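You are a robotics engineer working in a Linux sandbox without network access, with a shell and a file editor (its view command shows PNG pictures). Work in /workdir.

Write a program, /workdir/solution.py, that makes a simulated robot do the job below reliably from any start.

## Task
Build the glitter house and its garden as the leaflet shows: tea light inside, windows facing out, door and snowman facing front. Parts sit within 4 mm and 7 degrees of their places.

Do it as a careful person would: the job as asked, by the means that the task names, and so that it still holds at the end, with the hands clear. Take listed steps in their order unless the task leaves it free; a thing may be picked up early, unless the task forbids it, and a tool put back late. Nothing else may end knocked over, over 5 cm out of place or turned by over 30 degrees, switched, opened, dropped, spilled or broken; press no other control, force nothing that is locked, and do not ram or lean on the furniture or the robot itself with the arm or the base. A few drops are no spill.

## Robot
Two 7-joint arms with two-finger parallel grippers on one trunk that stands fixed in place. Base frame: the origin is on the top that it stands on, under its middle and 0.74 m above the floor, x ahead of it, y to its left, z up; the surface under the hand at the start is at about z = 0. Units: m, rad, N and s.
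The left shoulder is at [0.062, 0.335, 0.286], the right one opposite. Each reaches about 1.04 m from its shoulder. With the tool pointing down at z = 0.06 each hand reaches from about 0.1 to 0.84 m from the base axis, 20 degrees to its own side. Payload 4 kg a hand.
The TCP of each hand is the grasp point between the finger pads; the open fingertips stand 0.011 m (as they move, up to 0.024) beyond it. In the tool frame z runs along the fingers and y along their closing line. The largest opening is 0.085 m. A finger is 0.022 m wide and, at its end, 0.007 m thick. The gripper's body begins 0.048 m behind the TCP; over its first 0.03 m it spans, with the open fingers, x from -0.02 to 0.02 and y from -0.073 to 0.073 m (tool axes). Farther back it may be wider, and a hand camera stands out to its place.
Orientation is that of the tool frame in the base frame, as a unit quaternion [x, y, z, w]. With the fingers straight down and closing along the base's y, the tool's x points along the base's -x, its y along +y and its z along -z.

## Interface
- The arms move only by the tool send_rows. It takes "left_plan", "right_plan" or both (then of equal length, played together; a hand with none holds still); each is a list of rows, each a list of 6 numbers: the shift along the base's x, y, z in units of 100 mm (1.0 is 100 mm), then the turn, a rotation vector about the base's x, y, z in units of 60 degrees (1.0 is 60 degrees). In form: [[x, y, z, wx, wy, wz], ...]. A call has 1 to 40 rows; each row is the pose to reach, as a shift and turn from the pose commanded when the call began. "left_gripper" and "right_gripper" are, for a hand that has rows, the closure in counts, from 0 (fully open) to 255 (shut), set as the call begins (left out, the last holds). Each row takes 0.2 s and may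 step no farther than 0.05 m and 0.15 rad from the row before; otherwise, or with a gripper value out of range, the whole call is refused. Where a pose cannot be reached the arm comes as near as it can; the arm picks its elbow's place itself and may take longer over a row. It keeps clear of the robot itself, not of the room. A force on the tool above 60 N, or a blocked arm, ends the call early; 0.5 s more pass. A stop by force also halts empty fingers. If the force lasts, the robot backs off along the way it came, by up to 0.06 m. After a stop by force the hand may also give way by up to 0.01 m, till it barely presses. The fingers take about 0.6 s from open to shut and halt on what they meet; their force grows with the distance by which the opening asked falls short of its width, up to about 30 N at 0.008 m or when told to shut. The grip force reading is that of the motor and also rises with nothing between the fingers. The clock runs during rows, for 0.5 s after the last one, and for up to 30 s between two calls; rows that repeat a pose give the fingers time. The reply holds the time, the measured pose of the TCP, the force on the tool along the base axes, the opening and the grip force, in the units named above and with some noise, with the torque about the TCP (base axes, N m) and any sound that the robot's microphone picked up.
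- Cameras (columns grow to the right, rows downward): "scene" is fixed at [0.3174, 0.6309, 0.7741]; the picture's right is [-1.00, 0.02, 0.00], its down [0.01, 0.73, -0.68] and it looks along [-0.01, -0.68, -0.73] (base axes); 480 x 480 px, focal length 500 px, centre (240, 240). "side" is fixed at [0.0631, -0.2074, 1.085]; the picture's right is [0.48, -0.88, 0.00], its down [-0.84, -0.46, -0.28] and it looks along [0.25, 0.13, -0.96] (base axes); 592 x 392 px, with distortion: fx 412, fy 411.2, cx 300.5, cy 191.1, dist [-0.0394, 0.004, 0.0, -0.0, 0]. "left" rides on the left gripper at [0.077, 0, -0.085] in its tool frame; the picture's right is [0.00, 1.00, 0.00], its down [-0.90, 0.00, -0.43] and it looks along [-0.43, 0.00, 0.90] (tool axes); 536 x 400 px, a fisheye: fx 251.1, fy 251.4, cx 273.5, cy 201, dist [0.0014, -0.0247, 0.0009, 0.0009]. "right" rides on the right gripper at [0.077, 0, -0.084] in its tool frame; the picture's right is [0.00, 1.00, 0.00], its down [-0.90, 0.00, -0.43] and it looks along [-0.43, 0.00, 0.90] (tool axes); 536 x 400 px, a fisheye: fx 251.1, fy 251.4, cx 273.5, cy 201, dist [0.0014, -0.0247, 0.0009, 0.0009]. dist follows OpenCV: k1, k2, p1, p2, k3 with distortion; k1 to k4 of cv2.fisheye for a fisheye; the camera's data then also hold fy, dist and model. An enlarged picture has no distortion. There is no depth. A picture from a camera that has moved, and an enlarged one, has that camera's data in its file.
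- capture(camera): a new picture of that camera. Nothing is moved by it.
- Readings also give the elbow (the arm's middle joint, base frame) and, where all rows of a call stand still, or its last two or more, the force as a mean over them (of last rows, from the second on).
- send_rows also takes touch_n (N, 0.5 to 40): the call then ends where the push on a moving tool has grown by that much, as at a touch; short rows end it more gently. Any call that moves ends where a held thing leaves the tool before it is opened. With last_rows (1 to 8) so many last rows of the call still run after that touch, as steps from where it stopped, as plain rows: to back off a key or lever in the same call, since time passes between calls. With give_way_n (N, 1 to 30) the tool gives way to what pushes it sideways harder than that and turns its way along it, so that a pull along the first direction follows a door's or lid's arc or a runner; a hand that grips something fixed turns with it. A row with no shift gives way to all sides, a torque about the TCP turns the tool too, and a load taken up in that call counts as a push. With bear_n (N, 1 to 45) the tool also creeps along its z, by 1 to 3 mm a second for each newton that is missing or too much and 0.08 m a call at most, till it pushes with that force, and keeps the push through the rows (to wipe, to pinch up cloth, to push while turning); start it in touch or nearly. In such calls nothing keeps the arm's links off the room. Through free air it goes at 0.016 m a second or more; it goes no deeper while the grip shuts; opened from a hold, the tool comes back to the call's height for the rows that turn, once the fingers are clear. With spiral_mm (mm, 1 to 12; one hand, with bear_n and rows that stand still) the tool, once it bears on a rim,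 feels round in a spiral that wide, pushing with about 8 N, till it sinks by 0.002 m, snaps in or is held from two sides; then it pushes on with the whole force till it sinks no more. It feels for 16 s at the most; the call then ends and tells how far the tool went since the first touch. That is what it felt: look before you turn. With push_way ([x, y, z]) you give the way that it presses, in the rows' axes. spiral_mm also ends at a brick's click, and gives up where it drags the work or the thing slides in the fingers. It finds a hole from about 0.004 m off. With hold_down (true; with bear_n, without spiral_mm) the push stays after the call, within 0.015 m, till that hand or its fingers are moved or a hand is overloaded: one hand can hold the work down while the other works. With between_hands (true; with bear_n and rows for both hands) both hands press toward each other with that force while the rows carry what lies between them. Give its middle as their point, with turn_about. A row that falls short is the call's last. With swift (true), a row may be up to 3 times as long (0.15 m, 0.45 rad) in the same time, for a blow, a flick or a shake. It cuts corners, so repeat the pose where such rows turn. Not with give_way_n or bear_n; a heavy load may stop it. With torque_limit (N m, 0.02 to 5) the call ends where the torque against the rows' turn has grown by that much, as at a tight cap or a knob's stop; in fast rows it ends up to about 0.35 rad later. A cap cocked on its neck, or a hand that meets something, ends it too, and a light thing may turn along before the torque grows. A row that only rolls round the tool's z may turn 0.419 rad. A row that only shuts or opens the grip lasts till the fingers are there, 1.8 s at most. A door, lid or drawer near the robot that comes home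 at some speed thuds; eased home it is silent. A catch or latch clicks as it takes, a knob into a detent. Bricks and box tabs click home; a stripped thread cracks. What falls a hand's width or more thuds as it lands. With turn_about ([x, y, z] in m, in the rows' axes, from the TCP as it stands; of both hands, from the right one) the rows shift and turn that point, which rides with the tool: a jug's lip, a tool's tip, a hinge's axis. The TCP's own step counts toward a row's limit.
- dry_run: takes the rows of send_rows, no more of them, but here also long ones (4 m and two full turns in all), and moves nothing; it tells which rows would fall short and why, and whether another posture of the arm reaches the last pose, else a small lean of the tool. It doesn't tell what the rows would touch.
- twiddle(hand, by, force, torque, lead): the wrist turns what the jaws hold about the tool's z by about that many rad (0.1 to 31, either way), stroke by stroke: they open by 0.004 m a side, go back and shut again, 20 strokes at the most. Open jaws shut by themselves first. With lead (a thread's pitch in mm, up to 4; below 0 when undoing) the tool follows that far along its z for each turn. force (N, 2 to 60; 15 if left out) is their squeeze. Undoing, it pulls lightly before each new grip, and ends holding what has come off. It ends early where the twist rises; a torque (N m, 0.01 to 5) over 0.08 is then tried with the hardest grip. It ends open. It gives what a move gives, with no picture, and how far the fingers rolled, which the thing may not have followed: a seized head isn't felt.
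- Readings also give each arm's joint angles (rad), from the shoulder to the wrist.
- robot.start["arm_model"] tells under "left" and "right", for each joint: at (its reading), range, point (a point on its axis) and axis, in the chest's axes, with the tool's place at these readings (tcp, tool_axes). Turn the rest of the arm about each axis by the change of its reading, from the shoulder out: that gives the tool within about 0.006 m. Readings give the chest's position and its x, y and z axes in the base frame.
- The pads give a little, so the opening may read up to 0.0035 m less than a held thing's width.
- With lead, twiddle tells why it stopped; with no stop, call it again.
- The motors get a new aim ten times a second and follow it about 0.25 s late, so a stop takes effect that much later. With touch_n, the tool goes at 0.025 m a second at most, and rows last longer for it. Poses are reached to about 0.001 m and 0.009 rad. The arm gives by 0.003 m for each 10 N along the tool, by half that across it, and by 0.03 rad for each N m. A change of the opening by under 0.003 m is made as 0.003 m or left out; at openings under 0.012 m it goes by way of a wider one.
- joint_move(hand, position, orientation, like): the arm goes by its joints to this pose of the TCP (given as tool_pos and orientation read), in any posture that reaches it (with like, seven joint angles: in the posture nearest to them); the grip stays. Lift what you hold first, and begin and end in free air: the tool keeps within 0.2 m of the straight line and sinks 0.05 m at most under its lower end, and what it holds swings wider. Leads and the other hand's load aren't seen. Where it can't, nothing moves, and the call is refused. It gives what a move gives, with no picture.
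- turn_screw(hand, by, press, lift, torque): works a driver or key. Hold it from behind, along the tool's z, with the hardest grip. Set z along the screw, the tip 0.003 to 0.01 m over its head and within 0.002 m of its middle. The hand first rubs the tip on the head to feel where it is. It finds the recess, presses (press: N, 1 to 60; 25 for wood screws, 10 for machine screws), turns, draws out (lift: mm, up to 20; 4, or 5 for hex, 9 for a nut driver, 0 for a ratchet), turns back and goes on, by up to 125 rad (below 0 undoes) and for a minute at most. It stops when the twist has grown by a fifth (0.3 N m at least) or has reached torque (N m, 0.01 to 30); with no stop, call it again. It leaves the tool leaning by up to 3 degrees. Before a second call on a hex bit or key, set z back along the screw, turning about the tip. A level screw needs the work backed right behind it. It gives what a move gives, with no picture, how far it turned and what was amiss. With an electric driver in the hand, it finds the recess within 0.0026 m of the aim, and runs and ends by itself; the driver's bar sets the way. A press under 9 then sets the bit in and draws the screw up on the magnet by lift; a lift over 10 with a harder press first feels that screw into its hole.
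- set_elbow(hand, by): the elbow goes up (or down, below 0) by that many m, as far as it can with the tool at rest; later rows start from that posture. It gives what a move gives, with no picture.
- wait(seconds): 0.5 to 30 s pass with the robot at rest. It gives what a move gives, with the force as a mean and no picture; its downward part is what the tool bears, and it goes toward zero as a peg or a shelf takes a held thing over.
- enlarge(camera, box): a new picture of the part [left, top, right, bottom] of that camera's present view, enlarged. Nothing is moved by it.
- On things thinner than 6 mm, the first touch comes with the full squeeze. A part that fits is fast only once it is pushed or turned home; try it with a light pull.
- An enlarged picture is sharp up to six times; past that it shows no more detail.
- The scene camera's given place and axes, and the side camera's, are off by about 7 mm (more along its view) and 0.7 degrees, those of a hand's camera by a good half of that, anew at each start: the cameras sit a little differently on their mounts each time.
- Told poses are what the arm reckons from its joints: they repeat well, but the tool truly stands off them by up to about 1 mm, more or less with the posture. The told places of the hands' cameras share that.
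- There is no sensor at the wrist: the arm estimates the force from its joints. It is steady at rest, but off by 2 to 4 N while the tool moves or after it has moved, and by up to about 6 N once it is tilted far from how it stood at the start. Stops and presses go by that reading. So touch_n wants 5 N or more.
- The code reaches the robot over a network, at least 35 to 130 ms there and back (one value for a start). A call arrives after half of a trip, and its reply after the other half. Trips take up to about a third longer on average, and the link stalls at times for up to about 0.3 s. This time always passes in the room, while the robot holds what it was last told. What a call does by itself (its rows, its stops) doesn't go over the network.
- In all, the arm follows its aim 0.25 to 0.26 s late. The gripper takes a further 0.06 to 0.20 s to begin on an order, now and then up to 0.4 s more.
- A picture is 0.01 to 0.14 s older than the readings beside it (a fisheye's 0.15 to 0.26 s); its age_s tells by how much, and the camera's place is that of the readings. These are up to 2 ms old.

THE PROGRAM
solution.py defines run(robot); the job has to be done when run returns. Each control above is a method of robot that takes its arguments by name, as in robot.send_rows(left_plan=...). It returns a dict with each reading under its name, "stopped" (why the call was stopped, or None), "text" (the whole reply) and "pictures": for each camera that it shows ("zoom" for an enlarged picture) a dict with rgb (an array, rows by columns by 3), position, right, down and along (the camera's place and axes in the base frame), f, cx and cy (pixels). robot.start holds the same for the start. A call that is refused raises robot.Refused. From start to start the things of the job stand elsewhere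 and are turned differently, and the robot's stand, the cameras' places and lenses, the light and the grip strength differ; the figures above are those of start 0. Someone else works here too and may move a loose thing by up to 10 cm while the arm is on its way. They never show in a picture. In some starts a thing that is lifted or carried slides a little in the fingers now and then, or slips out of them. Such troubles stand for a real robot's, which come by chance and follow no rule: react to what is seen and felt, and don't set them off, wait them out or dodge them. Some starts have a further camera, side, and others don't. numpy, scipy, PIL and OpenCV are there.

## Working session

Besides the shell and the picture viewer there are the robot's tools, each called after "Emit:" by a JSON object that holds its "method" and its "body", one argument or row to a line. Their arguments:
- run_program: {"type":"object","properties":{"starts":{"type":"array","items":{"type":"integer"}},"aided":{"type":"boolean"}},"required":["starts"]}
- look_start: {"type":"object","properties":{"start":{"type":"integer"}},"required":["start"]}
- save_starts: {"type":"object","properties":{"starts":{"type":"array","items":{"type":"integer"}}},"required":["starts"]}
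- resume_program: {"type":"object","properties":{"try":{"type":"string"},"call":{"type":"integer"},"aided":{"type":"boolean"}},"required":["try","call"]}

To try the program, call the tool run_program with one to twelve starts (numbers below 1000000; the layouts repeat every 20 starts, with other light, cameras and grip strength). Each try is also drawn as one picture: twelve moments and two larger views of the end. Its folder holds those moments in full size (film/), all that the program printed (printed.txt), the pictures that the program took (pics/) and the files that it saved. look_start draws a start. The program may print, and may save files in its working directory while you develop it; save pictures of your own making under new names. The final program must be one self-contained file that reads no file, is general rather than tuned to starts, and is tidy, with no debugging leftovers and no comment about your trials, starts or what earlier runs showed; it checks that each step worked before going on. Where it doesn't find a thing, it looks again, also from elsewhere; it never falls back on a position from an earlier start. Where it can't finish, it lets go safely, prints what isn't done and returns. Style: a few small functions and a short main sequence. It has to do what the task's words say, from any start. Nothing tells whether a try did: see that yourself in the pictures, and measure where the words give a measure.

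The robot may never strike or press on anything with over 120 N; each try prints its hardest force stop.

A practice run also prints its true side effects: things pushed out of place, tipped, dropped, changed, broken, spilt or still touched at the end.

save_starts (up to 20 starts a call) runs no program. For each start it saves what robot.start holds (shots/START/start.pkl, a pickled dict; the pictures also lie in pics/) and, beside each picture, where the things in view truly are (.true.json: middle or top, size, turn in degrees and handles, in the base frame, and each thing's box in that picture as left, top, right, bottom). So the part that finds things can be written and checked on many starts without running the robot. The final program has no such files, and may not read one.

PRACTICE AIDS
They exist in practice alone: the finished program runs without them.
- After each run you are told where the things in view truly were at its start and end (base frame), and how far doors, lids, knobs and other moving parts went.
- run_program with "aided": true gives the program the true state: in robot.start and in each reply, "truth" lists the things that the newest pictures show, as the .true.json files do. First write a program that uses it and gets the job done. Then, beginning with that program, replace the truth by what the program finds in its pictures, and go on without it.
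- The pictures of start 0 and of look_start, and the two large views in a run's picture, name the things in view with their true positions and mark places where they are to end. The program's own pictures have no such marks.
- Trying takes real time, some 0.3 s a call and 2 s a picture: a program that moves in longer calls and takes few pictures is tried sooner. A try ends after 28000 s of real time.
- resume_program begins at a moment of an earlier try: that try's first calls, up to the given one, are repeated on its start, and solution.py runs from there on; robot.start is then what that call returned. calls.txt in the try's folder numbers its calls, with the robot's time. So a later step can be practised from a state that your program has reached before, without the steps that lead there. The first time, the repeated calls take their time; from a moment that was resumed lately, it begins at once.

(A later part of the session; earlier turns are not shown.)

```bash
cd /workdir; cat src/g_planning.py
```

```text
# ---------------------------------------------------------------- choosing grips

PLAY, LIFT, MEETING_HEIGHT = 12.0, 22.0, 290.0
Plan = namedtuple("Plan", "arm grip support seat giver", defaults=[None])


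def hand_pose(plan, height=0):
    """The pose of the hand that holds the part at a height over the plan's seat."""
    return plan.support.T @ pose(z=height) @ plan.seat @ plan.grip.T


def hover_height(plan, part, obstacles):
    """The least height over the seat from which on the part and the hand are clear of everything."""
    hand = Hand(plan.arm, plan.grip.width, obstacles, (part.shape, inv(plan.grip.T)))
    clear = [hand.clearance(hand_pose(plan, height), 5) >= 5 for height in range(8, 160, 3)]
    return next((8 + 3 * k for k in range(len(clear)) if all(clear[k:k + 10])), 160)


class Planner:
    """Finds the arm, grip and seat for a part that leave the most room and strain the least."""

    def __init__(self, cell, part, setbacks):
        self.cell, self.part, self.setbacks, self.rooms = cell, part, setbacks, {}
        self.holder = part.carrier if part.carrier in cell.arms else None
        self.obstacles = {arm: cell.obstacles(arm, part, self.holder) for arm in cell.arms}

    def tightness(self, arm, width, T):
        """A cost for the want of room round a grip at the pose T: open, and shut on the way straight up."""
        key = arm, width, *np.round(T[:3] * (50, 50, 50, 1)).flat
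        if key not in self.rooms:
            least, shut = Hand(arm, width + PLAY, self.obstacles[arm]).clearance(T, 8), Hand(arm, width, self.obstacles[arm])
            for rise in range(0, 60, 12):
                least = shut.clearance(shifted(T, rise * UP), least) if least > 1 else 0
            self.rooms[key] = least
        return 60 / self.rooms[key] - 60 / 8 if self.rooms[key] > 1 else np.inf

    def tight_at_start(self, plan):
        if self.holder:
            return 0
        fouls = hand_shape(plan.grip.width + 4).distance(self.part.shape, inv(plan.grip.T), 0) < -0.5
        return np.inf if fouls else self.tightness(plan.arm, plan.grip.width, self.part.T @ plan.grip.T)

    def tight_at_end(self, plan):
        return self.tightness(plan.arm, plan.grip.width, hand_pose(plan))

    def takes(self, grips):
        """The ways to take the part as it is now, as cost, arm and grip."""
        if self.holder:
            return [(0, self.holder, Grip(inv(self.part.local), self.holder.width, 0))]
        whims = np.random.default_rng(self.setbacks).uniform(0, 10 * self.setbacks, len(grips))  # lets a failed grip give way
        grips = [grip._replace(T=self.part.level() @ grip.T, cost=grip.cost + whim) for grip, whim in zip(grips, whims)]
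        return [(grip.cost + arm.effort(self.part.T @ grip.T), arm, grip) for arm in self.cell.arms for grip in grips]

    def plans(self, takes, support, seats):
        plans = [(cost + 4 * k * (len(seats) < 5), Plan(arm, grip, support, seat))
                 for cost, arm, grip in takes if cost < np.inf for k, seat in enumerate(seats)]
        return [(cost + plan.arm.effort(hand_pose(plan)), plan) for cost, plan in plans]

    def workable(self, plan):
        """Whether the arm has a clear way to the part, on to the seat and out again."""
        arm, grip, part, obstacles = plan.arm, plan.grip, self.part, self.obstacles[plan.arm]
        rest, seat = plan.giver.seat if plan.giver else part.T, plan.support.T @ plan.seat
        hover, loaded = hover_height(plan, part, obstacles), Hand(arm, grip.width, obstacles, (part.shape, inv(grip.T)))
        start, over, low, goal = rest @ grip.T, *(hand_pose(plan, height) for height in (hover + BACK_OFF, hover, 0))

        def empty(place):
            return Hand(arm, grip.width + PLAY, obstacles + [Thing(part.name, part.shape, place)])

        there = [] if arm is self.holder else empty(rest).approach(start)
        down = there is not None and loaded.passes(arm.line(over, low, 15), 3)
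        across = down and next(loaded.routes(shifted(start, LIFT * UP), over), None)
        out = across and list(itertools.islice(empty(seat).ways_out(goal), 1))
        return out and arm.reaches(there + [start] + across + [goal] + out)

    def best(self, grips, support, seats, *penalties):
        ranked = best_first(self.plans(self.takes(grips), support, seats), self.tight_at_start, self.tight_at_end, *penalties)
        return next(filter(self.workable, itertools.islice(ranked, 20)), None)

    def direct(self):
        return self.best(self.part.grips, self.part.support, self.part.seats)

    def onward(self, T):
        """The planner for when the part rests at the pose T."""
        planner = copy.copy(self)
        planner.part, planner.holder = copy.copy(self.part), None
        planner.part.put(T)
        return planner

    def dead_end(self, plan):
        """A cost that bars a stopover from which the part cannot go straight to its seat."""
        key = plan.seat.tobytes()
        if key not in self.rooms:
            self.rooms[key] = 0 if self.onward(plan.support.T @ plan.seat).direct() else np.inf
        return self.rooms[key]

    def by_stopover(self):
        grips = self.part.grips + self.part.spare_grips
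        return next(filter(None, (self.best(grips, *stopover, self.dead_end) for stopover in self.cell.stopovers(self.part))), None)

    def meetings(self, give, take):
        """Pairs of a cost and the taker's plan, for poses in which one hand can hold the part out to the other."""
        a, b = give.grip.T, take.grip.T
        giving, taking = (hand_shape(round(plan.grip.width + PLAY)) for plan in (give, take))
        between = [inv(a) @ b @ pose(z=-back) for back in (0, 20, 40)]
        gaps = (min(giving.distance(taking, T, 6), taking.distance(giving, inv(T), 6)) for T in between)
        if angle(a[:3, 2], b[:3, 2]) < 55 or any(gap < 6 for gap in gaps):
            return []
        up, left = -unit(a[:3, 2] + b[:3, 2]), unit(b[:3, 2] - a[:3, 2]) * give.arm.sign
        upright = frame((0, 0, 0), np.array([np.cross(left, up), left, up])) @ frame(-(a[:3, 3] + b[:3, 3]) / 2)
        seats = [pose(x, y, MEETING_HEIGHT, yaw, pitch) @ upright
                 for x, y, yaw, pitch in itertools.product((260, 380), (-120, 0, 120), (0, -30, 30), (0, -30))]
        costs = [give.arm.effort(seat @ a) + take.arm.effort(seat @ b) for seat in seats]
        return [(costs[k], take._replace(giver=give._replace(seat=seats[k]))) for k in np.argsort(costs)[:2]]

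    def handed_over(self):
        part, pairs = self.part, []
        gives = [(cost, Plan(arm, grip, self.cell.table, None)) for cost, arm, grip in self.takes(part.spare_grips + part.grips)]
        for arm in self.cell.arms:
            own = list(itertools.islice(best_first([(c, p) for c, p in gives if p.arm is not arm], self.tight_at_start), 8))
            seated = self.plans([(grip.cost, arm, grip) for grip in part.grips * bool(own)], part.support, part.seats)
            for k, take in enumerate(itertools.islice(best_first(seated, self.tight_at_end), 12)):
                for j, give in enumerate(own):
                    ends = 2 * j + k + self.tight_at_start(give) + self.tight_at_end(take) + give.arm.effort(part.T @ give.grip.T)
                    pairs += [(cost + ends, plan) for cost, plan in self.meetings(give, take)]
        return next((p for p in itertools.islice(best_first(pairs), 20) if self.workable(p.giver) and self.workable(p)), None)

    def into_the_open(self):
        part = self.part
        if part.carrier:
            return None
        grips, seats = part.grips + part.spare_grips + chance_pinches(part), self.cell.laid_out(part, part.T)
        elsewhere = [seat for seat in seats if norm(moved(seat, part.shape.middle) - part.middle()) > 60]
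        return self.best(grips, self.cell.table, seats, self.dead_end) or self.best(grips, self.cell.table, elsewhere)

    def choose(self):
        """Straight to the seat if that can be done; else to where it can be gripped anew, by way of the other hand, or to more room.

        A hold that has failed once is given up for a new one.
        """
        ways = [self.direct, self.by_stopover][::-1 if self.holder and self.setbacks else 1] + [self.handed_over, self.into_the_open]
        return next(filter(None, (way() for way in ways)), None)


# ---------------------------------------------------------------- pushing a fallen plate

Push = namedtuple("Push", "arm path force outcome")  # force: N to bear down with; outcome: the part's pose after it
PUSH_GAP = 16
SHIFTS = [far * pose(yaw=yaw)[:3, 0] for far in (25, 50, 80, 120, 160) for yaw in range(0, 360, 20)]


class Pusher(Planner):
    """Finds a push with the fingertips after which a plate that lies about flat is nearer to being gripped."""

    def pushing(self, paths, force, outcome):
        """The push along the easiest of the paths, given with their costs, on which a hand keeps clear of everything."""
        options = [(cost + max(map(arm.effort, path[[0, -1]])), (arm, path)) for cost, path in paths for arm in self.cell.arms]
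        for arm, path in best_first(options):
            hand, raised = Hand(arm, PUSH_GAP, [t for t in self.obstacles[arm] if t.name not in BOARDS]), pose(z=5) @ path
            out = hand.passes(raised[::2], 4) and list(itertools.islice(hand.ways_out(raised[-1]), 1))
            there = out and hand.approach(raised[0])
            if there and arm.reaches([*there, *path, *out]):
                return Push(arm, list(path), force, outcome)
        return None

    def slides(self):
        """The part's poses along straight ways on which nothing stops it, the shortest first."""
        part, others = self.part, [t for t in self.cell.scene + trunk() if t is not self.part]
        flat = pose(yaw=yaw_of(part.T), roll=90 * np.sign(part.T[2, 1]))[:3, :3]

        def room(T):
            return np.array([t.shape.distance(part.shape, inv(t.T) @ shifted(T, 2.5 * UP), 2) for t in others])

        for shift in SHIFTS:
            places = np.linspace(part.middle(), part.middle() + shift, int(norm(shift) / 6) + 2)[:, :2]
            poses = set_down(part.shape, np.array([flat] * len(places)), places, others)
            least = room(poses[0]) - 0.5
            if np.diff(poses[:, 2, 3]).max() < 1 and all((room(T) > least).all() for T in poses[::-3]):
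                yield poses

    def can_be_gripped(self):
        takes = self.takes(self.part.spare_grips)
        return any(cost + self.tight_at_start(Plan(arm, grip, None, None)) < np.inf for cost, arm, grip in takes)

    def dragged(self):
        """Slides the plate, with the fingertips on it, to where it can be gripped."""
        part = self.part
        spots = np.array([(0, 0, 0), (1, 0, 0), (-1, 0, 0), UP, -UP]) * 0.3 * np.ptp(part.shape.corners, axis=0) @ part.T[:2, :3].T
        presses = [grip for at in spots for grip in pinches(PUSH_GAP, 1.5, (0,), (0, -25, 25), range(0, 180, 30), at, norm(at) / 4)]
        useful = (poses for poses in self.slides() if all(self.onward(T).can_be_gripped() for T in poses[-3::2]))
        for poses in itertools.islice(useful, 8):
            middles = np.array([frame(moved(T, part.shape.middle)) for T in poses])
            yield self.pushing([(grip.cost, middles @ grip.T) for grip in presses], 14, poses[-1])

    def shoved_off(self, board):
        """Shoves the plate by its upper edge off a board on which it lies by half."""
        part, top = self.part, board.T[2, 3] + board_size(board)[2]
        for poses in itertools.islice(self.slides(), 40):
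            way = (poses[-1] - poses[0])[:2, 3]
            ahead = pose(*part.middle()[:2], 0, np.degrees(np.arctan2(way[1], way[0])))
            points = moved(inv(ahead) @ part.T, part.shape.cloud)
            x, _, z = min(points[np.abs(points[:, 1]) < 15], key=lambda point: point[0] + point[2])
            if z > 8 and board.shape.distance(part.shape, inv(board.T) @ poses[-1], 6) >= 6:
                tips = np.array([ahead @ pose(at) for at in np.arange(x - 18, x - 8 + norm(way), 5)])
                grips = [grip for lowest in (z - 4, min(top + 0.7, z + 1.5))
                         for grip in pinches(PUSH_GAP, lowest, (0,), (0, -15, 15), (0, 90))
                         if Hand(None, PUSH_GAP, [board, part]).clearance(tips[0] @ grip.T, 0.3) >= 0.3]
                yield self.pushing([(grip.cost, tips @ grip.T) for grip in grips], 0, poses[-1])

    def choose(self):
        part, heights = self.part, moved(self.part.T, self.part.shape.outline)[:, 2]
        if part.carrier or not part.spare_grips or part.grips[0].width > 5 or abs(part.T[2, 1]) < 0.8 or part.middle()[2] > 40:
            return None
        shoves = [self.shoved_off(board) for board in (self.cell.base, *self.cell.racks)
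                  if board.shape.distance(part.shape, inv(board.T) @ part.T, 3) < 3
                  and heights.min() + 8 < board_size(board)[2] < heights.max() + 2]
        return next(filter(None, itertools.chain(*shoves, self.dragged())), None)
```

```bash
cd /workdir; cat src/h_building.py; grep -n "twin" src/*.py
```

```text
# ---------------------------------------------------------------- building

DITHER = [(0, 0), (0, 1), (0, -1), (1.2, 0), (-1.2, 0)]  # where to try in turn while a part catches on the rim of its slot


class Builder(Cell):
    """Takes the parts to their seats."""

    def free_spots(self, part):
        """Three roomy places on the table, well apart."""
        others, chosen = [t for t in self.scene + trunk() if t is not part], []

        def cost(spot):
            room = min(t.shape.distance(part.shape, inv(t.T) @ pose(*spot, 20), 90) for t in others)
            return 0.2 * abs(spot[0] - 220) + 0.08 * abs(spot[1]) - room

        for spot in sorted(itertools.product(range(130, 500, 30), range(-480, 481, 40)), key=cost):
            if all(norm(np.subtract(spot, other)) > 110 for other in chosen):
                chosen.append(spot)
        return chosen[:3]

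    def laid_out(self, part, attitude):
        """Poses on free places of the table, in an attitude that is turned all round."""
        turns = np.array([pose(yaw=yaw) @ attitude for yaw in range(0, 360, 30)])[:, :3, :3]
        return [T for spot in self.free_spots(part) for T in set_down(part.shape, turns, np.tile(spot, (len(turns), 1)), [])]

    def stopovers(self, part):
        """Supports, and seats on them, from which a part can be gripped anew."""
        if part.rack:
            return [(part.rack, part.rack_slots)]
        attitudes = [pose(roll=tilt) @ pose(yaw=90) @ inv(part.level()) for tilt, _ in part.rests[:1 + part.rolls]]
        return [(self.table, self.laid_out(part, attitude)) for attitude in attitudes]

    def carry(self, arm, goal, gap=None):
        if not self.travel(arm, goal, gap):
            raise Trouble("there is no clear way")

    def pick(self, part, plan):
        """Takes a part from where it rests, or from the other hand."""
        arm, grip, giver = plan.arm, plan.grip, plan.giver and plan.giver.arm
        way = self.hand(arm, grip.width + PLAY).retreat(part.T @ grip.T)
        self.carry(arm, shifted(part.T @ grip.T, way * BACK_OFF), grip.width + PLAY)
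        self.check(part, [self.view(a, part.middle(), part.shape.radius + 25) for a in (arm, giver) if a])
        goal = (part.T if giver else part.straightened()) @ grip.T @ pose(z=grip.dip)
        if turn_between(arm.T, goal) > 30:
            raise Trouble("it is turned another way than was thought")
        arm.glide(shifted(goal, way * (BACK_OFF - 15)), 46)
        arm.glide(goal, 10)
        arm.width = grip.width
        if not arm.holds(part) or abs(arm.gap - grip.width) > 1.6 + 0.13 * grip.width:
            self.let_go(arm)
            raise Lost(part)
        part.put(arm.T @ inv(grip.T @ pose(z=grip.dip)), arm)
        if giver:
            self.let_go(giver)
            self.park(giver)
        arm.glide(shifted(arm.T, LIFT * UP), 6)

    def let_go(self, arm):
        arm.fingers(arm.width + PLAY)
        arm.glide(shifted(arm.T, self.hand(arm).retreat(arm.T) * BACK_OFF))

    def lay_down(self, arm):
        """Puts what a hand holds on a free place of the table, by touch."""
        part = self.load(arm)
        self.carry(arm, shifted(arm.T, np.r_[self.free_spots(part)[0], part.shape.radius + 40] - part.middle()))
        arm.follow(arm.line(arm.T, shifted(arm.T, -UP * self.hand(arm).lowest(arm.T)), 4), touch_n=8)
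        part.put(part.T)
        self.let_go(arm)

    def put_away(self, arm):
        if self.load(arm):
            self.lay_down(arm)
        self.park(arm)

    def measure(self, part, plan):
        """Fits the part, and what it is to sit on, to what both hands see."""
        focus = (part.middle() + moved(plan.support.T @ plan.seat, part.shape.middle) + part.T[:3, 3]) / 3
        radius = 0.8 * (part.shape.radius + norm(part.middle() - focus) + 30)
        views = [self.view(arm, focus, radius) for arm in (plan.arm, self.other(plan.arm))]
        free = [(t, (0.5, 0.5, 0.5, 2, 2, 0.5) if t.carrier else (2, 2, 1, 0.1, 0.1, 1))
                for t in (plan.support.carrier, plan.support) if t not in (None, self.table)]
        closing = np.round(np.abs(plan.grip.T[:3, 1]))
        free.append((part, np.r_[4 - 4 * closing, 5 * closing] if part.carrier is plan.arm and plan.grip.width < 5 else part.freedom))
        missed = track(views, free, self.scene, [(views[:1], WOBBLE), (views[1:], WOBBLE * 1.5)])
        if missed:
            raise Lost(missed)

    def aim(self, part, plan, height):
        """Holds the part over its seat, by eye. Returns the plan with the grip as it truly is."""
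        arm = plan.arm
        for _ in range(3):
            self.measure(part, plan)
            spin = yaw_of(plan.grip.T @ part.local) * (part.rolls and plan.support is self.table)
            plan = plan._replace(grip=plan.grip._replace(T=inv(part.local)), seat=plan.seat @ pose(yaw=spin))
            goal, end = hand_pose(plan, height), hand_pose(plan)
            room = Hand(arm, arm.gap, self.obstacles(arm, self.other(arm))).clearance(end, 0)
            if turn_between(arm.T, goal) > 20 or arm.strain(end) > 1.1 or room < -1:
                raise Trouble("it has shifted too far in the hand")
            if norm(moved(goal @ part.local, part.shape.outline) - moved(part.T, part.shape.outline), axis=1).max() < 3:
                break
            arm.glide(goal, 6)
        return plan

    def lower(self, part, plan, height, way):
        """Takes the part from a height over its seat down a way, given as offsets from the seat, and tries again where it catches."""
        arm = plan.arm
        for aside in DITHER:
            plan = self.aim(part, plan, height)
            seat = plan.seat @ pose(*aside)
            place, hold = plan.support.T @ frame(seat[:3, 3]), frame((0, 0, 0), seat[:3, :3]) @ plan.grip.T
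            stations = [arm.T, *(place @ step @ hold for step in (pose(z=height), *way))]
            arm.follow([T for a, b in zip(stations, stations[1:]) for T in arm.line(a, b, 4)], touch_n=15)
            if not arm.holds(part):
                raise Lost(part)
            self.measure(part, plan)
            if (inv(plan.support.T) @ part.T - plan.seat - way[-1])[2, 3] < 2.3:
                return
            arm.glide(stations[1], 6)
        raise Trouble("it catches on its way in")

    def place(self, part, plan):
        arm = plan.arm
        plan = plan._replace(grip=plan.grip._replace(T=inv(part.local)))
        hover = hover_height(plan, part, self.obstacles(arm))
        self.carry(arm, hand_pose(plan, hover + BACK_OFF))
        if plan.support is not self.table:
            board = plan.support.carrier or plan.support
            self.check(board, [self.view(arm, hand_pose(plan)[:3, 3], 120)])
        high = arm.T
        try:
            arm.glide(hand_pose(plan, hover + SAG), 15)
            hands = [Thing("hand", hand_shape(round(arm.gap)), hand_pose(plan, height)) for height in (0, hover)]
            watcher = self.face(Thing(part.name, part.shape, plan.support.T @ plan.seat), [self.other(arm)],
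                                part.watched_from[-1:], hands + arm.parts()[1:], arm.T[:3, 1], hover)
            part.watched_from.append(watcher.camera())
            heights = [hover, *(h for h in part.pauses if h < hover - 10)]
            for height, target in zip(heights, heights[1:]):
                self.lower(part, plan, height, [pose(z=target)])
            way_in = {part.support: part.way_in, part.rack: circling(RACK_TOP - RACK_SLOT_FLOOR)}.get(plan.support, [])
            self.lower(part, plan, heights[-1], way_in + [pose(z=-0.3)])
        except Trouble:
            arm.follow(arm.line(arm.T, shifted(arm.T, UP * (high - arm.T)[2, 3]), 6))
            raise
        part.put(part.T)
        self.let_go(arm)
        self.measure(part, plan)
        part.settle()

    def push(self, part, plan):
        """Pushes a part with the fingertips, and looks where that has left it."""
        arm, start, hand = plan.arm, plan.path[0], self.hand(plan.arm, PUSH_GAP)
        if plan.force:
            start = shifted(start, UP * (part.middle()[2] + 10 - hand.lowest(start)))
        self.carry(arm, shifted(start, hand.retreat(shifted(start, 5 * UP)) * BACK_OFF), PUSH_GAP)
        arm.glide(start, 10)
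        if plan.force:
            arm.drag(plan.path, plan.force)
        else:
            arm.follow(plan.path)
        part.T = plan.outcome
        arm.follow(arm.line(arm.T, shifted(arm.T, LIFT * UP), 3))
        if not self.examine(part):
            raise Lost(part)

    def move(self, part, setbacks):
        """Takes a part to its seat, or a step toward that."""
        self.park(*self.arms)
        rest, = set_down(part.shape, part.T[None, :3, :3], part.middle()[None, :2], self.scene)
        if part.carrier is None and 0 < (rest - part.T)[2, 3] < 2:  # it cannot truly lie under the surface
            part.T = rest
        plan = Planner(self, part, setbacks).choose() or Pusher(self, part, setbacks).choose()
        if not plan:
            self.lost = part
            raise Trouble("there is no way to handle it")
        if isinstance(plan, Push):
            return self.push(part, plan)
        if plan.giver:
            if part.carrier is not plan.giver.arm:
                self.pick(part, plan.giver)
            self.carry(plan.giver.arm, hand_pose(plan.giver))
        if part.carrier is not plan.arm:
            self.pick(part, plan)
        self.place(part, plan)

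    def install(self, part):
        """Brings a part to its seat, and tries again where a step fails. Returns False if that has upset an earlier part."""
        setbacks = inspected = unseen = 0
        for _ in range(15):
            try:
                if part.carrier in self.arms and not part.carrier.holds(part):
                    part.put(shifted(part.T, UP * (20 - part.middle()[2])))
                    self.lost = part
                unseen = unseen + 1 if self.lost is part and part.carrier in self.arms else 0
                if unseen > 2:
                    self.lay_down(part.carrier)
                if self.lost and self.lost.carrier not in self.arms:
                    self.find_again(self.lost)
                self.lost = None
                if part.carrier is part.support:
                    return True
                if setbacks >= inspected + 1 and part.carrier not in self.arms:
                    inspected = setbacks
                    self.inspect()
                if any(earlier.carrier is not earlier.support for earlier in self.parts[:self.parts.index(part)]):
                    for arm in self.arms:
                        self.put_away(arm)
                    return False
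                self.move(part, int(setbacks))
            except Lost as missing:
                self.lost = missing.args[0]
                setbacks += 0.5
            except Trouble as trouble:
                print(f"{part.name}: {trouble}")
                setbacks += 1
        raise Stuck(f"the {part.name} does not get to its place")

    def inspect(self):
        """Looks at what is built from three sides, and closely at what seems amiss. Tells whether the model is complete."""
        views = []
        for _ in range(3):
            views.append(self.look_at(self.base, 0, views))
        if track(views, [(self.base, self.base.freedom)], self.scene, [([view], WOBBLE) for view in views[1:]]):
            self.find_again(self.base)
            return False
        for part in [part for part in self.parts if part.carrier is part.support]:
            seat = part.local
            if sum(len(visible_edges(view, part, self.scene, 500)[0]) for view in views) > 60:
                if track(views, [(part, part.freedom)], self.scene) or not part.settle():
                    part.put(part.support.T @ seat)
                    if not self.examine(part) or not part.settle():
                        self.find_again(part)
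        return all(part.carrier is part.support for part in self.parts)

    def build(self):
        """Installs the parts in the leaflet's order, and goes back to any that has been upset."""
        for _ in range(6):
            if all(map(self.install, self.parts)) and self.inspect():
                return
        raise Stuck("the parts do not stay in their places")


def run(robot):
    builder = Builder(robot)
    try:
        builder.survey()
        builder.build()
    except (Trouble, Stuck) as trouble:
        missing = [part.name for part in builder.parts if part.carrier is not part.support or part is builder.lost]
        print(f"Stopped, as {trouble}. Not in place: {', '.join(missing)}.")
    for arm in builder.arms:
        try:
            builder.put_away(arm)
        except Trouble as trouble:
            print(f"The {arm.side} hand is not clear, as {trouble}.")
src/a_geometry.py:184:    rests, freedom, faint, twin = None, (10, 10, 0, 0, 0, 4), False, None
src/b_models.py:275:        wall.twin = pose(z=72, pitch=180)
src/b_models.py:276:        wall.spare_grips = edge_pinches(60, (0, 0, 14), 90) + [grip._replace(T=wall.twin @ grip.T) for grip in pinches(3, 52)]
src/c_vision.py:209:    wall.T = before @ wall.twin
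src/c_vision.py:218:    turn = turn_to_nose if ORANGE in thing.shape.colours else None if thing.twin is None else turn_to_windows
```

```bash
cd /workdir; sed -n 175,236p src/a_geometry.py; sed -n 130,284p src/b_models.py
```

```text
                if solid.distance(middle[None])[0] < other.radius + limit:
                    points = moved(T, other.cloud) if points is None else points
                    limit = min(limit, solid.distance(points).min())
        return limit


class Thing:
    """A shape at a pose, T. It moves along with its carrier."""

    rests, freedom, faint, twin = None, (10, 10, 0, 0, 0, 4), False, None

    def __init__(self, name, shape, T=np.eye(4), carrier=None):
        self.name, self.shape = name, shape
        self.put(T, carrier)

    def put(self, T, carrier=None):
        self.carrier, self.local = carrier, T if carrier is None else inv(carrier.T) @ T

    T = property(lambda self: self.local if self.carrier is None else self.carrier.T @ self.local,
                 lambda self, T: self.put(T, self.carrier))

    def rides_on(self, other):
        return self.carrier is other or isinstance(self.carrier, Thing) and self.carrier.rides_on(other)

    def pose_on(self, other):
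        return self.local if self.carrier is other else self.carrier.pose_on(other) @ self.local

    def middle(self):
        return moved(self.T, self.shape.middle)

    def slots(self):
        """Poses in which something would hold it upright."""
        return []

    def settle(self):
        pass


def cast(origin, rays, things):
    """First hits of unit rays: their distance, colour and normal."""
    reach, colour, normal = np.full(len(rays), np.inf), np.full(len(rays), UNKNOWN), np.zeros((len(rays), 3))

    def passing(o, d, body):
        to = body.middle - o
        return np.flatnonzero(d @ to > np.sqrt(to @ to - body.radius ** 2) if to @ to > body.radius ** 2 else np.ones(len(d)))

    for thing in things:
        R, o, d = thing.T[:3, :3], moved(inv(thing.T), origin), rays @ thing.T[:3, :3]
        near, hits = passing(o, d, thing.shape), np.zeros(len(rays), bool)
        for solid in thing.shape.solids if len(near) else ():
            k = near[passing(o, d[near], solid)]
            if len(k):
                entries, exits = solid.pierce(o, d[k])
                hit = (0 < entries.max(1)) & (entries.max(1) < np.minimum(exits.min(1), reach[k]))
                k, entries = k[hit], entries[hit]
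                hits[k], reach[k], colour[k], normal[k] = True, entries.max(1), solid.colour, solid.planes[entries.argmax(1), :3] @ R.T
        for hollow in thing.shape.hollows if hits.any() else ():
            k = np.flatnonzero(hits)[passing(o, d[hits], hollow)]
            k = k[hollow.distance(o + d[k] * reach[k, None]) < 0.01]
            exits = hollow.pierce(o, d[k])[1]
            reach[k], colour[k], normal[k] = exits.min(1), hollow.colour, -hollow.planes[exits.argmin(1), :3] @ R.T
    return reach, lit(colour, normal[:, 2]), normal
def pinches(width, lowest, across=(0,), leans=range(-45, 46, 15), spins=(0,), at=(0, 0), cost=0):
    """Poses of the hand on an upright part, with the pads reaching down to the lowest level."""
    grips = []
    for x, lean, spin, flip in itertools.product(across, leans, spins, (0, 180)):
        pad = pose(x, 0, lowest + 11 * (abs(np.sin(np.radians(lean))) + np.cos(np.radians(lean))), pitch=180 + lean)
        hand = pose(*at, yaw=spin) @ pad @ pose(z=11 - fingertip(width), yaw=flip)
        grips.append(Grip(hand, width, cost + (lean / 15) ** 2 + abs(x) / 6))
    return grips


def edge_pinches(width, middle, closing, depth=1.5, sides=(0, 180)):
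    """Poses of the hand on a part that lies on its face, with the fingertips at least a depth past its middle plane."""
    return [Grip(pose(yaw=side) @ pose(*middle, roll=-90) @ pose(z=depth + deeper - DIP - fingertip(width), yaw=closing + flip),
                 width, cost, DIP) for side in sides for flip in (0, 180) for deeper, cost in ((7, 0), (3, 8), (0, 25))]


def waist_pinches(width, levels, depth):
    """Poses of the hand all round a part that rolls, with the fingertips down to a depth past its axis."""
    return [Grip(pose(z=level, yaw=spin, pitch=lean) @ pose(z=depth - fingertip(width), yaw=flip), width, 2 + k + abs(spin) / 5)
            for k, level in enumerate(levels)
            for lean, spin, flip in itertools.product(range(0, 360, 15), (0, -20, 20, -35, 35), (0, 180))]


def chance_pinches(part):
    """Poses of the hand, from about above, on any two opposite faces or corners of a part as it lies."""
    rng, shape, down, grips = np.random.default_rng(0), part.shape, -part.T[2, :3], []
    for k in range(6000):
        point = shape.cloud[rng.integers(len(shape.cloud))]
        closing = np.eye(3)[k % 3] if k % 2 else shape.faces[rng.integers(len(shape.faces)), 3:]
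        along, lean, depth = unit(down - closing * (down @ closing)), rng.choice([0, 0, -20, 20, -40, 40]), rng.choice([1.5, 3, 6, 12])
        if abs(down @ closing) > 0.6:
            continue
        tips = frame(point, np.column_stack([np.cross(closing, along), closing, along])) @ pose(pitch=lean) @ pose(z=depth)
        points = moved(inv(tips), shape.cloud)
        between, inner = (points[(np.abs(points[:, 0]) < 11 - rim) & (points[:, 2] < -0.8 * rim)] for rim in (0, 3))
        if not len(inner) or not 2.5 < np.ptp(between[:, 1]) < min(np.ptp(inner[:, 1]) + 1, OPEN - PLAY):
            continue
        low, high = between[:, 1].min(), between[:, 1].max()
        first, second = (between[np.abs(between[:, 1] - side) < 0.6].mean(0) for side in (low, high))
        if angle(unit(second - first), (0, 1, 0)) < 15 or high - low < 5:
            width, lever = round(high - low), norm((moved(inv(tips), shape.middle) - first)[::2])
            grips += [Grip(inv(part.level()) @ tips @ pose(0, (low + high) / 2, -fingertip(width) - DIP, flip), width,
                           10 + lever / 3 + abs(lean) / 10 + 30 / (1 - first[2]), DIP) for flip in (0, 180)]
    return grips[:1200]


def circling(rim):
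    """A way down past a rim at some height over the seat, in narrowing circles, so that the part finds its slot."""
    return [pose(z=rim + 0.8 - 3.6 * share, yaw=60 * k) @ pose(2 - 1.1 * share, yaw=-60 * k)
            for k, share in enumerate(np.linspace(0, 1, 24))]


def hooking():
    """The roof's way down: its back rib first draws the back gable upright, as the gables may lean apart."""
    return [pose(0, y, 50 + z, roll=roll) @ pose(z=-50) for y, z, roll in ((3.5, 12, -5), (3.5, 4, -5), (-2.5, 4, -5), (-2.5, 1, 0))]


class Part(Thing):
    """A piece of the kit: where it sits on its support, by which turns it may sit there, and how it can be gripped.

    rests lists how it may lie about: the tilt of its axis, and by how much it may be rolled about that.
    Spare grips serve only to pick it up, to be gripped anew.
    squeeze is how far the fingers are asked to shut beyond its width: little for what a hard grip would crush.
    """

    def __init__(self, name, shape, support, seat, grips, turns=(0,), rests=((90, 0), (-90, 0), (0, 0)), rack=None, slot=np.eye(4)):
        super().__init__(name, shape, slot, rack)
        self.support, self.seats, self.grips, self.rests = support, [seat @ pose(yaw=turn) for turn in turns], grips, rests
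        self.round, self.rack, self.rack_slots = len(turns) > 4, rack, [slot, slot @ pose(yaw=180)] * bool(rack)
        self.rolls, self.spare_grips, self.squeeze, self.watched_from = rests[1][0] in range(80, 91), [], np.inf, []
        self.freedom, self.pauses, self.way_in, self.slack = (4, 4, 4, 5, 5, 0 if self.rolls else 6), [18], circling(13), (4.5, 7)

    def slots(self):
        """Its poses in all places that take it; a part with a long foot may also have tipped over the end of its slot."""
        places = [self.rack.T @ slot for slot in self.rack_slots] + [self.support.T @ seat for seat in self.seats]
        foot = self.shape.outline[self.shape.outline[:, 2] < 0.1, 0].max()
        tipped = [pose(way * (foot - 12 * np.tan(np.radians(tilt))), pitch=way * tilt) @ pose(-way * foot)
                  for way in (1, -1) for tilt in range(8, 64, 3) if self.rack and foot > 20]
        return places + [place @ tip for place in places for tip in tipped]

    def level(self):
        """The turn about its own axis that makes a grip close level on a round part, however it lies."""
        return pose(yaw=np.degrees(np.arctan2(self.T[2, 1], self.T[2, 0])) * self.rolls)

    def straightened(self):
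        """Its pose, less a slight lean: gripped at that lean, it would jam in its slot."""
        return pose(*self.T[:3, 3], yaw_of(self.T)) if angle(self.T[:3, 2], UP) < 4 else self.T

    def sits_in(self, support, seat):
        goal = support.T @ seat
        turn = angle(self.T[:3, 2], goal[:3, 2]) if self.round else turn_between(self.T, goal)
        return norm(self.middle() - moved(goal, self.shape.middle)) < self.slack[0] and turn < self.slack[1]

    def settle(self):
        """Lets it ride on what it now sits in, and tells whether that is its support."""
        places = [(self.support, seat) for seat in self.seats] + [(self.rack, slot) for slot in self.rack_slots]
        self.carrier, self.local = next((place for place in places if self.sits_in(*place)), (None, self.T))
        return self.carrier is self.support


def kit(base, wall_rack, tree_rack):
    """The parts in the leaflet's order."""
    hands, around, one_way = ("left", "right"), range(0, 360, 30), range(0, 61, 15)
    side, along_fence = [(-30, 0), (30, 0), (30, 72), (-30, 72)], (0, -14, 14, -27, 27, -36, 36)

    def racked(name, shape, seat, grips, rack, slot, turns=(0,), support=base):
        return Part(name, shape, support, seat, grips, turns, rack=rack, slot=pose(*slot[:2], RACK_SLOT_FLOOR))

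    def slot(x, y, yaw=0):
        return pose(x, y, SLOT_FLOOR, yaw)

    light = Part("tea light", tea_light_shape(), base, pose(0, 32, BASE_TOP),
                 pinches(38, 8.5, (0, 4), one_way, around), around, [(0, 0), (90, 0), (133, 0)])
    gables = [racked("back wall", wall_shape(GABLE, [(-20, 45), (20, 45)]), slot(0, 66, 180), pinches(3, 78),
                     wall_rack, WALL_SLOTS[0]),
              racked("door wall", door_wall_shape(), slot(0, -2), pinches(3, 78), wall_rack, WALL_SLOTS[1])]
    sides = [racked(f"{name} wall", wall_shape(side, [(-14, 45), (14, 45)]), slot(42.5 * sign, 32, 90 * sign),
                    pinches(3, 40, (0, -7, 7)) + pinches(3, 52, (0, -7, 7), cost=6), wall_rack, place)
             for name, sign, place in zip(hands, (-1, 1), WALL_SLOTS[4:])]
    roof = Part("roof", roof_shape(), base, pose(0, 32, 74.5),
                pinches(20, 52, at=(21, 8)) + pinches(20, 60, spins=(0, 90), at=(21, 8), cost=4),
                rests=[(0, 0), (11, 180), (90, 0), (-90, 0), (105, 180), (130, 180)])
    greens = [racked(f"{name} green tree half", tree_shape(GREEN, True), slot(*at), pinches(3, 62), tree_rack, place, (0, 180))
              for name, at, place in zip(hands, ((-100, 40), (100, 34)), TREE_SLOTS)]
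    teals = [racked(f"{name} teal tree half", tree_shape(TEAL, False), np.eye(4), pinches(3, 68, (-16.5, 16.5)), tree_rack, place,
                    (90, -90), green) for name, green, place in zip(hands, greens, TREE_SLOTS[2:])]
    lamp = racked("street lamp", lamp_shape(), slot(68, -28), pinches(20, 58, spins=(0, 90)) + pinches(20, 68, spins=(0, 90), cost=6),
                  tree_rack, TREE_SLOTS[4], (0, 180, 90, -90))
    body = Part("snowman body", body_shape(), base, pose(-72, -30, 8.5),
                pinches(30, 16, (0, 4), one_way, around), around, [(0, 0), (90, 0), (59, 0), (115, 0)])
    head = Part("snowman head", head_shape(), body, pose(z=40), pinches(23, 4, (0, 3, 6), one_way, around)
                + pinches(15, 20, (0, 3), one_way, around, cost=4) + pinches(15, 20, (6,), one_way, around, cost=15),
                rests=[(0, 0), (85, 180)])
    fences = [racked(f"{name} fence", fence_shape(), slot(x, -70), pinches(3, 19, along_fence), wall_rack, place, (0, 180))
              for name, x, place in zip(hands, (-78, 78), WALL_SLOTS[2:])]
    gables[1].spare_grips = edge_pinches(30, (0, 0, 58.5), 90, -1.5, [0])
    lamp.spare_grips = edge_pinches(10, (0, 0, 12), 90, 4, range(0, 360, 90))
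    roof.spare_grips = [grip._replace(T=pose(yaw=side) @ pose(36, 0, 17.8, 0, 135) @ pose(yaw=90) @ grip.T)
                        for side in (0, 180) for grip in pinches(3, 0, (0, -20, 20))]
    light.way_in, body.way_in, head.way_in, roof.way_in = circling(5.8), circling(11.5), [], hooking()
    head.slack, roof.slack = (3.5, 5), (3.5, 3)
    light.spare_grips, body.spare_grips = waist_pinches(38, (9, 3, 15), 7), waist_pinches(30, (25,), 8)
    head.spare_grips = waist_pinches(22, (8.8,), 6)
    light.squeeze = 5.5
    for wall in sides:
        wall.twin = pose(z=72, pitch=180)
        wall.spare_grips = edge_pinches(60, (0, 0, 14), 90) + [grip._replace(T=wall.twin @ grip.T) for grip in pinches(3, 52)]
    for half in greens + teals:
        half.spare_grips = edge_pinches(26, (0, 0, 9), 90)
    for teal in teals:
        teal.pauses = [56, 18]
    for fence in fences:
        fence.spare_grips = [grip for x in (-34, -20.5, 20.5, 34) for grip in edge_pinches(46, (x, 0, 23), 0)]
        fence.rack_slots += [slot for gable in gables for slot in gable.rack_slots]
    return [light, *gables, *sides, roof, *greens, *teals, lamp, body, head, *fences]
```

```bash
cd /workdir; cat dev/plan_at.py dev/snap.py dev/hook.py; ls runs | tail -20
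```

```text
# plan for a part in the scene of a snap: plan_at.py RUN k part
import sys,os; A=sys.argv[1:]; sys.argv[1:]=[]
from fake import *
from snap import snaps,SHAPES
def builder(run,k):
    class R: start=pickle.load(open('/workdir/shots/0/start.pkl','rb'))
    b=FB(R); by={t.name:t for t in [b.base,*b.racks,*b.parts]}; things=snaps(run)[k]['things']
    for n,T,c in things:
        t=by.setdefault(n,S.Thing(n,SHAPES[n])); t.put(T); b.scene.append(t)
    for n,T,c in things:
        if c in by: by[n].put(T,by[c])
    for a in b.arms: a.reset_posture()
    return b,by
if __name__=='__main__':
    b,by=builder(A[0],int(A[1])); print([(n,t.T[:2,3].round().tolist()) for n,t in by.items() if n in('leaflet','base','wall rack')]); b.install(by[A[2]])
from draw import *
import pickle,glob,functools
class R: start=pickle.load(open('/workdir/shots/0/start.pkl','rb'))
CELL=S.Cell(R)
SHAPES={t.name:t.shape for t in [CELL.base,*CELL.racks,*CELL.parts,CELL.table]}
SHAPES.update({'leaflet':S.leaflet_shape(),'tray':S.Shape([(S.UNKNOWN,S.box((-141,141),(-123,123),(0,70)))],10),'room wall':S.Shape([(S.CREAM,S.box((0,50),(-900,900),(0,700)))])})
@functools.lru_cache(20)
def snaps(run): return pickle.load(open(glob.glob(f'/workdir/runs/{run}/snaps.pkl')[0],'rb'))
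class Snap:
    def __init__(s,run,k):
        d=s.d=snaps(run)[k]; s.label=d['label']; s.views=[]; arms={h:S.Arm(R,h) for h in('left','right')}
        for q in d['views']:
            for a,(T,g,e) in zip(arms.values(),q['state']): a.T,a.gap,a.elbow=T,g,e
            v=S.View.__new__(S.View); v.raw=cv2.imdecode(q['jpg'],1); v.f,v.centre=q['f'],q['centre']
            if 'axes' in q: v.told=arms[q['side']].T; v.mount=S.inv(v.told)@q['told']@S.frame((0,0,0),q['axes']); v.local=q['T']@S.frame((0,0,0),q['axes'])@S.inv(v.mount)
            else: v.told,v.mount,v.local=q['told'],q['mount'],q['local']
            v.size=np.array(v.raw.shape[1::-1])
            v.arm=arms[q['side']]; v.arm.white=q['white']; v.robot_parts=[p for a in arms.values() for p in a.parts()]+S.trunk(); v.state=q['state']; s.views.append(v)
        s.arms=arms; s.by={n:S.Thing(n,SHAPES[n],T) for n,T,c in d['things']}
        for p in CELL.parts:
            if p.name in s.by: s.by[p.name].rests,s.by[p.name].freedom,s.by[p.name].round=p.rests,p.freedom,p.round
        for n,T,c in d['things']:
            if c in s.by: s.by[n].put(T,s.by[c])
        s.scene=list(s.by.values()); s.free=[(s.by[n],sp) for n,sp in d['free']]; s.loose=[([s.views[i] for i in g],sp) for g,sp in d['loose']]; s.windows=d['windows']
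    def refine(s): return S.refine(s.views,s.free,s.scene,s.windows,s.loose)
    def show(s,size=760,things=None,crop=None,plain=False): return [overlay(v,[] if plain else things or [t for t,_ in s.free],s.scene,size,crop=crop) for v in s.views]
def zoom(v,things,scene,point,r,size=500,gamma=0.75):
    c=v.project(np.array(point,float)); k=size/(2*r*v.scale(np.array(point)))
    M=np.array([[-k,0,size/2+k*c[0]],[0,-k,size/2+k*c[1]]]); im=cv2.warpAffine((255*(v.raw/255.)**gamma).astype(np.uint8),M,(size,size),flags=cv2.INTER_CUBIC)
    for t in things:
        for q in S.visible_edges(v,t,scene,4000)[1]: cv2.circle(im,tuple(np.round((M@np.r_[q,1])*16).astype(int).tolist()),20,(0,255,255),-1,cv2.LINE_AA,4)
    return im
if __name__=='__main__':
    ims=[]
    for a in sys.argv[2:]:
        run,k=(sys.argv[1],a) if ':' not in a else a.split(':')
        s=Snap(run,int(k)); print(s.label,np.round(s.refine(),2)); ims+=s.show(760 if len(sys.argv)<4 else 500)
    sheet(ims,2 if len(ims)<3 else 4 if len(ims)>6 or len(ims)==4 else 3)


# ---- development hook: logs only
import pickle, sys, time, traceback
LOG, SNAPS, STATE = open('log.txt', 'w'), [], {'t': 0, 'n': 0, 'truth': {}, 'cell': None}
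NAMES = {'tea light': 'battery tea light', 'roof': 'house roof', 'base': 'snowy base', 'left wall': 'side wall', 'right wall': 'side wall', 'left fence': 'picket fence', 'right fence': 'picket fence'}
def note(*a): print(f"{STATE['n']:4d} {STATE['t']:6.1f}", *a, file=LOG, flush=True)
def v6(T): return np.round(np.r_[T[:3, 3], Rotation.from_matrix(T[:3, :3]).as_rotvec(degrees=True)], 1).tolist()
def true_off(t):
    name = NAMES.get(t.name, t.name.replace('left ', '').replace('right ', ''))
    c = [q for q in STATE['truth'] if q['name'] == name]
    if not c: return ''
    m = moved(t.T, t.shape.middle * ((0, 0, 1) if 'head' in name else 1)); q = min(c, key=lambda q: norm(np.array(q['centre']) * 1000 - m))
    return f"true{np.round(np.array(q['centre']) * 1000 - m, 1).tolist()} y{q['yaw']}/{np.degrees(np.arctan2(t.T[1, 0], t.T[0, 0])):.0f} t{q['tilt']}/{angle(t.T[:3, 2], UP):.1f}"
_call = Arm.call
def call(self, control, **k):
    try: r = _call(self, control, **k)
    except Trouble as e: note('REFUSED', str(e)[:200]); raise
    STATE['n'] += 1; STATE['t'] = r.get('t', STATE['t'])
    if control == 'enlarge': STATE['truth'] = r.get('truth', {})
    if control == 'dry_run' and 'fall short' in r['text']: note('  dry:', r['text'][:170])
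    if control in ('send_rows', 'joint_move'):
        s = self.side; snd = [l for l in r['text'].split('\n') if 'sound' in l or 'hear' in l]
        rows = k.get(s + '_plan')
        if rows:
            w = np.array(rows[-1]); G = frame(self.T[:3, 3] + w[:3] * 100, Rotation.from_rotvec(w[3:] * np.pi / 3).as_matrix() @ self.T[:3, :3])
            A = frame(np.array(r[s + '_tool_pos']) * 1000, Rotation.from_quat(r[s + '_orientation']).as_matrix())
            if not r['stopped'] and (norm((G - A)[:3, 3]) > 3 or turn_between(G, A) > 2): note('  SHORT', np.round((A - G)[:3, 3], 1), round(turn_between(G, A), 1), np.round(np.degrees(r[s + '_joint angles'])), len(rows))
        if r['stopped'] or snd or 'touch_n' in k or sys._getframe(2).f_code.co_name == 'holds' or control == 'joint_move':
            note(' ', control, s, 'gap', round(r[s + '_finger_gap'] * 1000, 1), r[s + '_gripper_force'], 'F', r[s + '_force'], 'z', round(r[s + '_tool_pos'][2] * 1000, 1), r['stopped'] or '', snd or '')
    return r
Arm.call = call
def snap(label, views, free, scene, windows, loose):
    things = list(scene) + [t for t, _ in free if t not in scene]
    vs = [dict(jpg=cv2.imencode('.jpg', v.raw, [1, 96, cv2.IMWRITE_JPEG_SAMPLING_FACTOR, cv2.IMWRITE_JPEG_SAMPLING_FACTOR_444])[1], told=v.told, local=v.local, mount=v.mount, f=v.f, centre=v.centre, side=v.arm.side, white=v.arm.white, state=getattr(v, 'state', None)) for v in views]
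    SNAPS.append(dict(truth=STATE['truth'], label=label, n=STATE['n'], views=vs, things=[(t.name, t.T, t.carrier.name if isinstance(t.carrier, Thing) else None) for t in things],
                      free=[(t.name, s) for t, s in free], windows=windows, loose=[([views.index(v) for v in g], s) for g, s in loose]))
_view = Cell.view
def view(self, *a):
    v = _view(self, *a); v.state = [(b.T, b.gap, b.elbow) for b in self.arms]; STATE['cell'] = self; return v
Cell.view = view
_refine = refine
def refine(views, free, scene, windows=(5, 2.5, 1.2, 0.6), loose=()):
    fr = sys._getframe(1)
    while fr.f_code.co_name in ('fit', 'track'): fr = fr.f_back
    label = fr.f_code.co_name.replace('fit_closely', 'examine'); before = [t.T for t, _ in free]; cams = [g[0].T for g, _ in loose]
    if label == 'has_slid': return _refine(views, free, scene, windows, loose)
    new = not (SNAPS and STATE.get('last') is views[-1])
    if new and (len(views) < 5 or label == 'calibrate'): snap(label, views, free, scene, windows, loose)
    STATE['last'] = views[-1]
    out = _refine(views, free, scene, windows, loose)
    p = free[-1][0]; rel = ''
    if label == 'measure':
        plan = fr.f_locals['plan']; w = v6(inv(plan.support.T @ plan.seat) @ p.T); rel = f' seat{w[:5] if p.round else w}'
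    if label == 'locate_camera': note('camera', v6(inv(views[0].told) @ views[0].local), round(out[0], 2))
    elif label != 'examine': note(f'#{len(SNAPS) - 1}', label + '!WIDE' * (windows[0] == 15), ' | '.join(f"{t.name} {s:.2f}" + (f" d{v6(inv(b) @ t.T)} {true_off(t)}" if t is p else f" {true_off(t).split(' y')[0]}") for (t, _), b, s in zip(free, before, out)) + rel)
    else: STATE.setdefault('edges', []).append(round(float(out[-1]), 2))
    return out
def logged(cls, name, text):
    old = getattr(cls, name)
    def new(self, *a, **k):
        try: r = old(self, *a, **k)
        except Trouble as e: note(name, 'RAISED', type(e).__name__, getattr(e.args[0], 'name', e.args[0])); raise
        note(name, text(self, r, *a)); return r
    setattr(cls, name, new)
_spot = Cell.spot
def spot(self, thing, views, *a):
    if STATE.get('spotted') is not views[-1] and self.parts[0] in self.scene and len(views) < 5: snap('spot', views, [(thing, thing.freedom)], self.scene, (5, 2, 1), [])
    STATE['spotted'] = views[-1]
    return _spot(self, thing, views, *a)
Cell.spot = spot
logged(Cell, 'spot', lambda s, r, t, *a: f'#{len(SNAPS) - 1} {t.name} {r:.2f} {v6(t.T)}')
logged(Cell, 'fit_closely', lambda s, r, t, v, kind: f"#{len(SNAPS) - 1} examine {t.name} {max(STATE.pop('edges'))} {len(v)}v {r} col {colour_fit(t, v, s.scene):.2f} {v6(t.T)} {true_off(t)}")
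def plan_text(t, p):
    if not p: return f'{t.name} NONE'
    if isinstance(p, Push): return f"PUSH {t.name} {p.arm.side} press {p.force} rows {len(p.path)} lean {angle(p.path[0][:3, 2], -UP):.0f} turn {turn_between(p.path[0], p.path[-1]):.0f} to {v6(p.outcome)}"
    rest = p.giver.seat if p.giver else t.T
    return (f"HANDOVER [{plan_text(t, p.giver)}] " if p.giver else '') + f"{t.name} {p.arm.side} on {p.support.name} lean {angle((rest @ p.grip.T)[:3, 2], -UP):.0f}/{angle((p.support.T @ p.seat @ p.grip.T)[:3, 2], -UP):.0f} grip {np.round(moved(p.grip.T, UP * (fingertip(p.grip.width) - 11))).tolist()}"
logged(Planner, 'choose', lambda s, p: plan_text(s.part, p))
logged(Pusher, 'choose', lambda s, p: plan_text(s.part, p))
_slid = has_slid
def has_slid(part, freedom, start, *a):
    r = _slid(part, freedom, start, *a)
    if r: note('SLID', part.name, v6(inv(start) @ part.T))
    return r
logged(Builder, 'inspect', lambda s, r: r)
logged(Builder, 'lower', lambda s, r, t, p, h, g: f'{h}->{g[-1][2, 3]}')
logged(Builder, 'pick', lambda s, r, t, p: t.name)
logged(Builder, 'place', lambda s, r, t, p: t.name)
logged(Builder, 'install', lambda s, r, t: f'{t.name} DONE')
_print = print
def print(*a, **k):
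    if 'file' not in k: note('PRINT', *a)
    _print(*a, **k)
logged(Cell, 'find_again', lambda s, r, t: t.name)
_run = run
def run(robot):
    t0 = time.time()
    try: _run(robot)
    except Exception: note(traceback.format_exc()); print(traceback.format_exc()[-400:])
    finally:
        pickle.dump(SNAPS, open('snaps.pkl', 'wb')); note('END real', round(time.time() - t0), 'cpu', round(time.process_time()))
040_start14
040_start69
040_start9
041_start9
042_start9
043_start205
044_start205
045_start205
046_start205
047_start205
048_start205
049_start205
050_start205
051_start205
052_start220
052_start223
052_start227
052_start230
052_start234
052_start238
```

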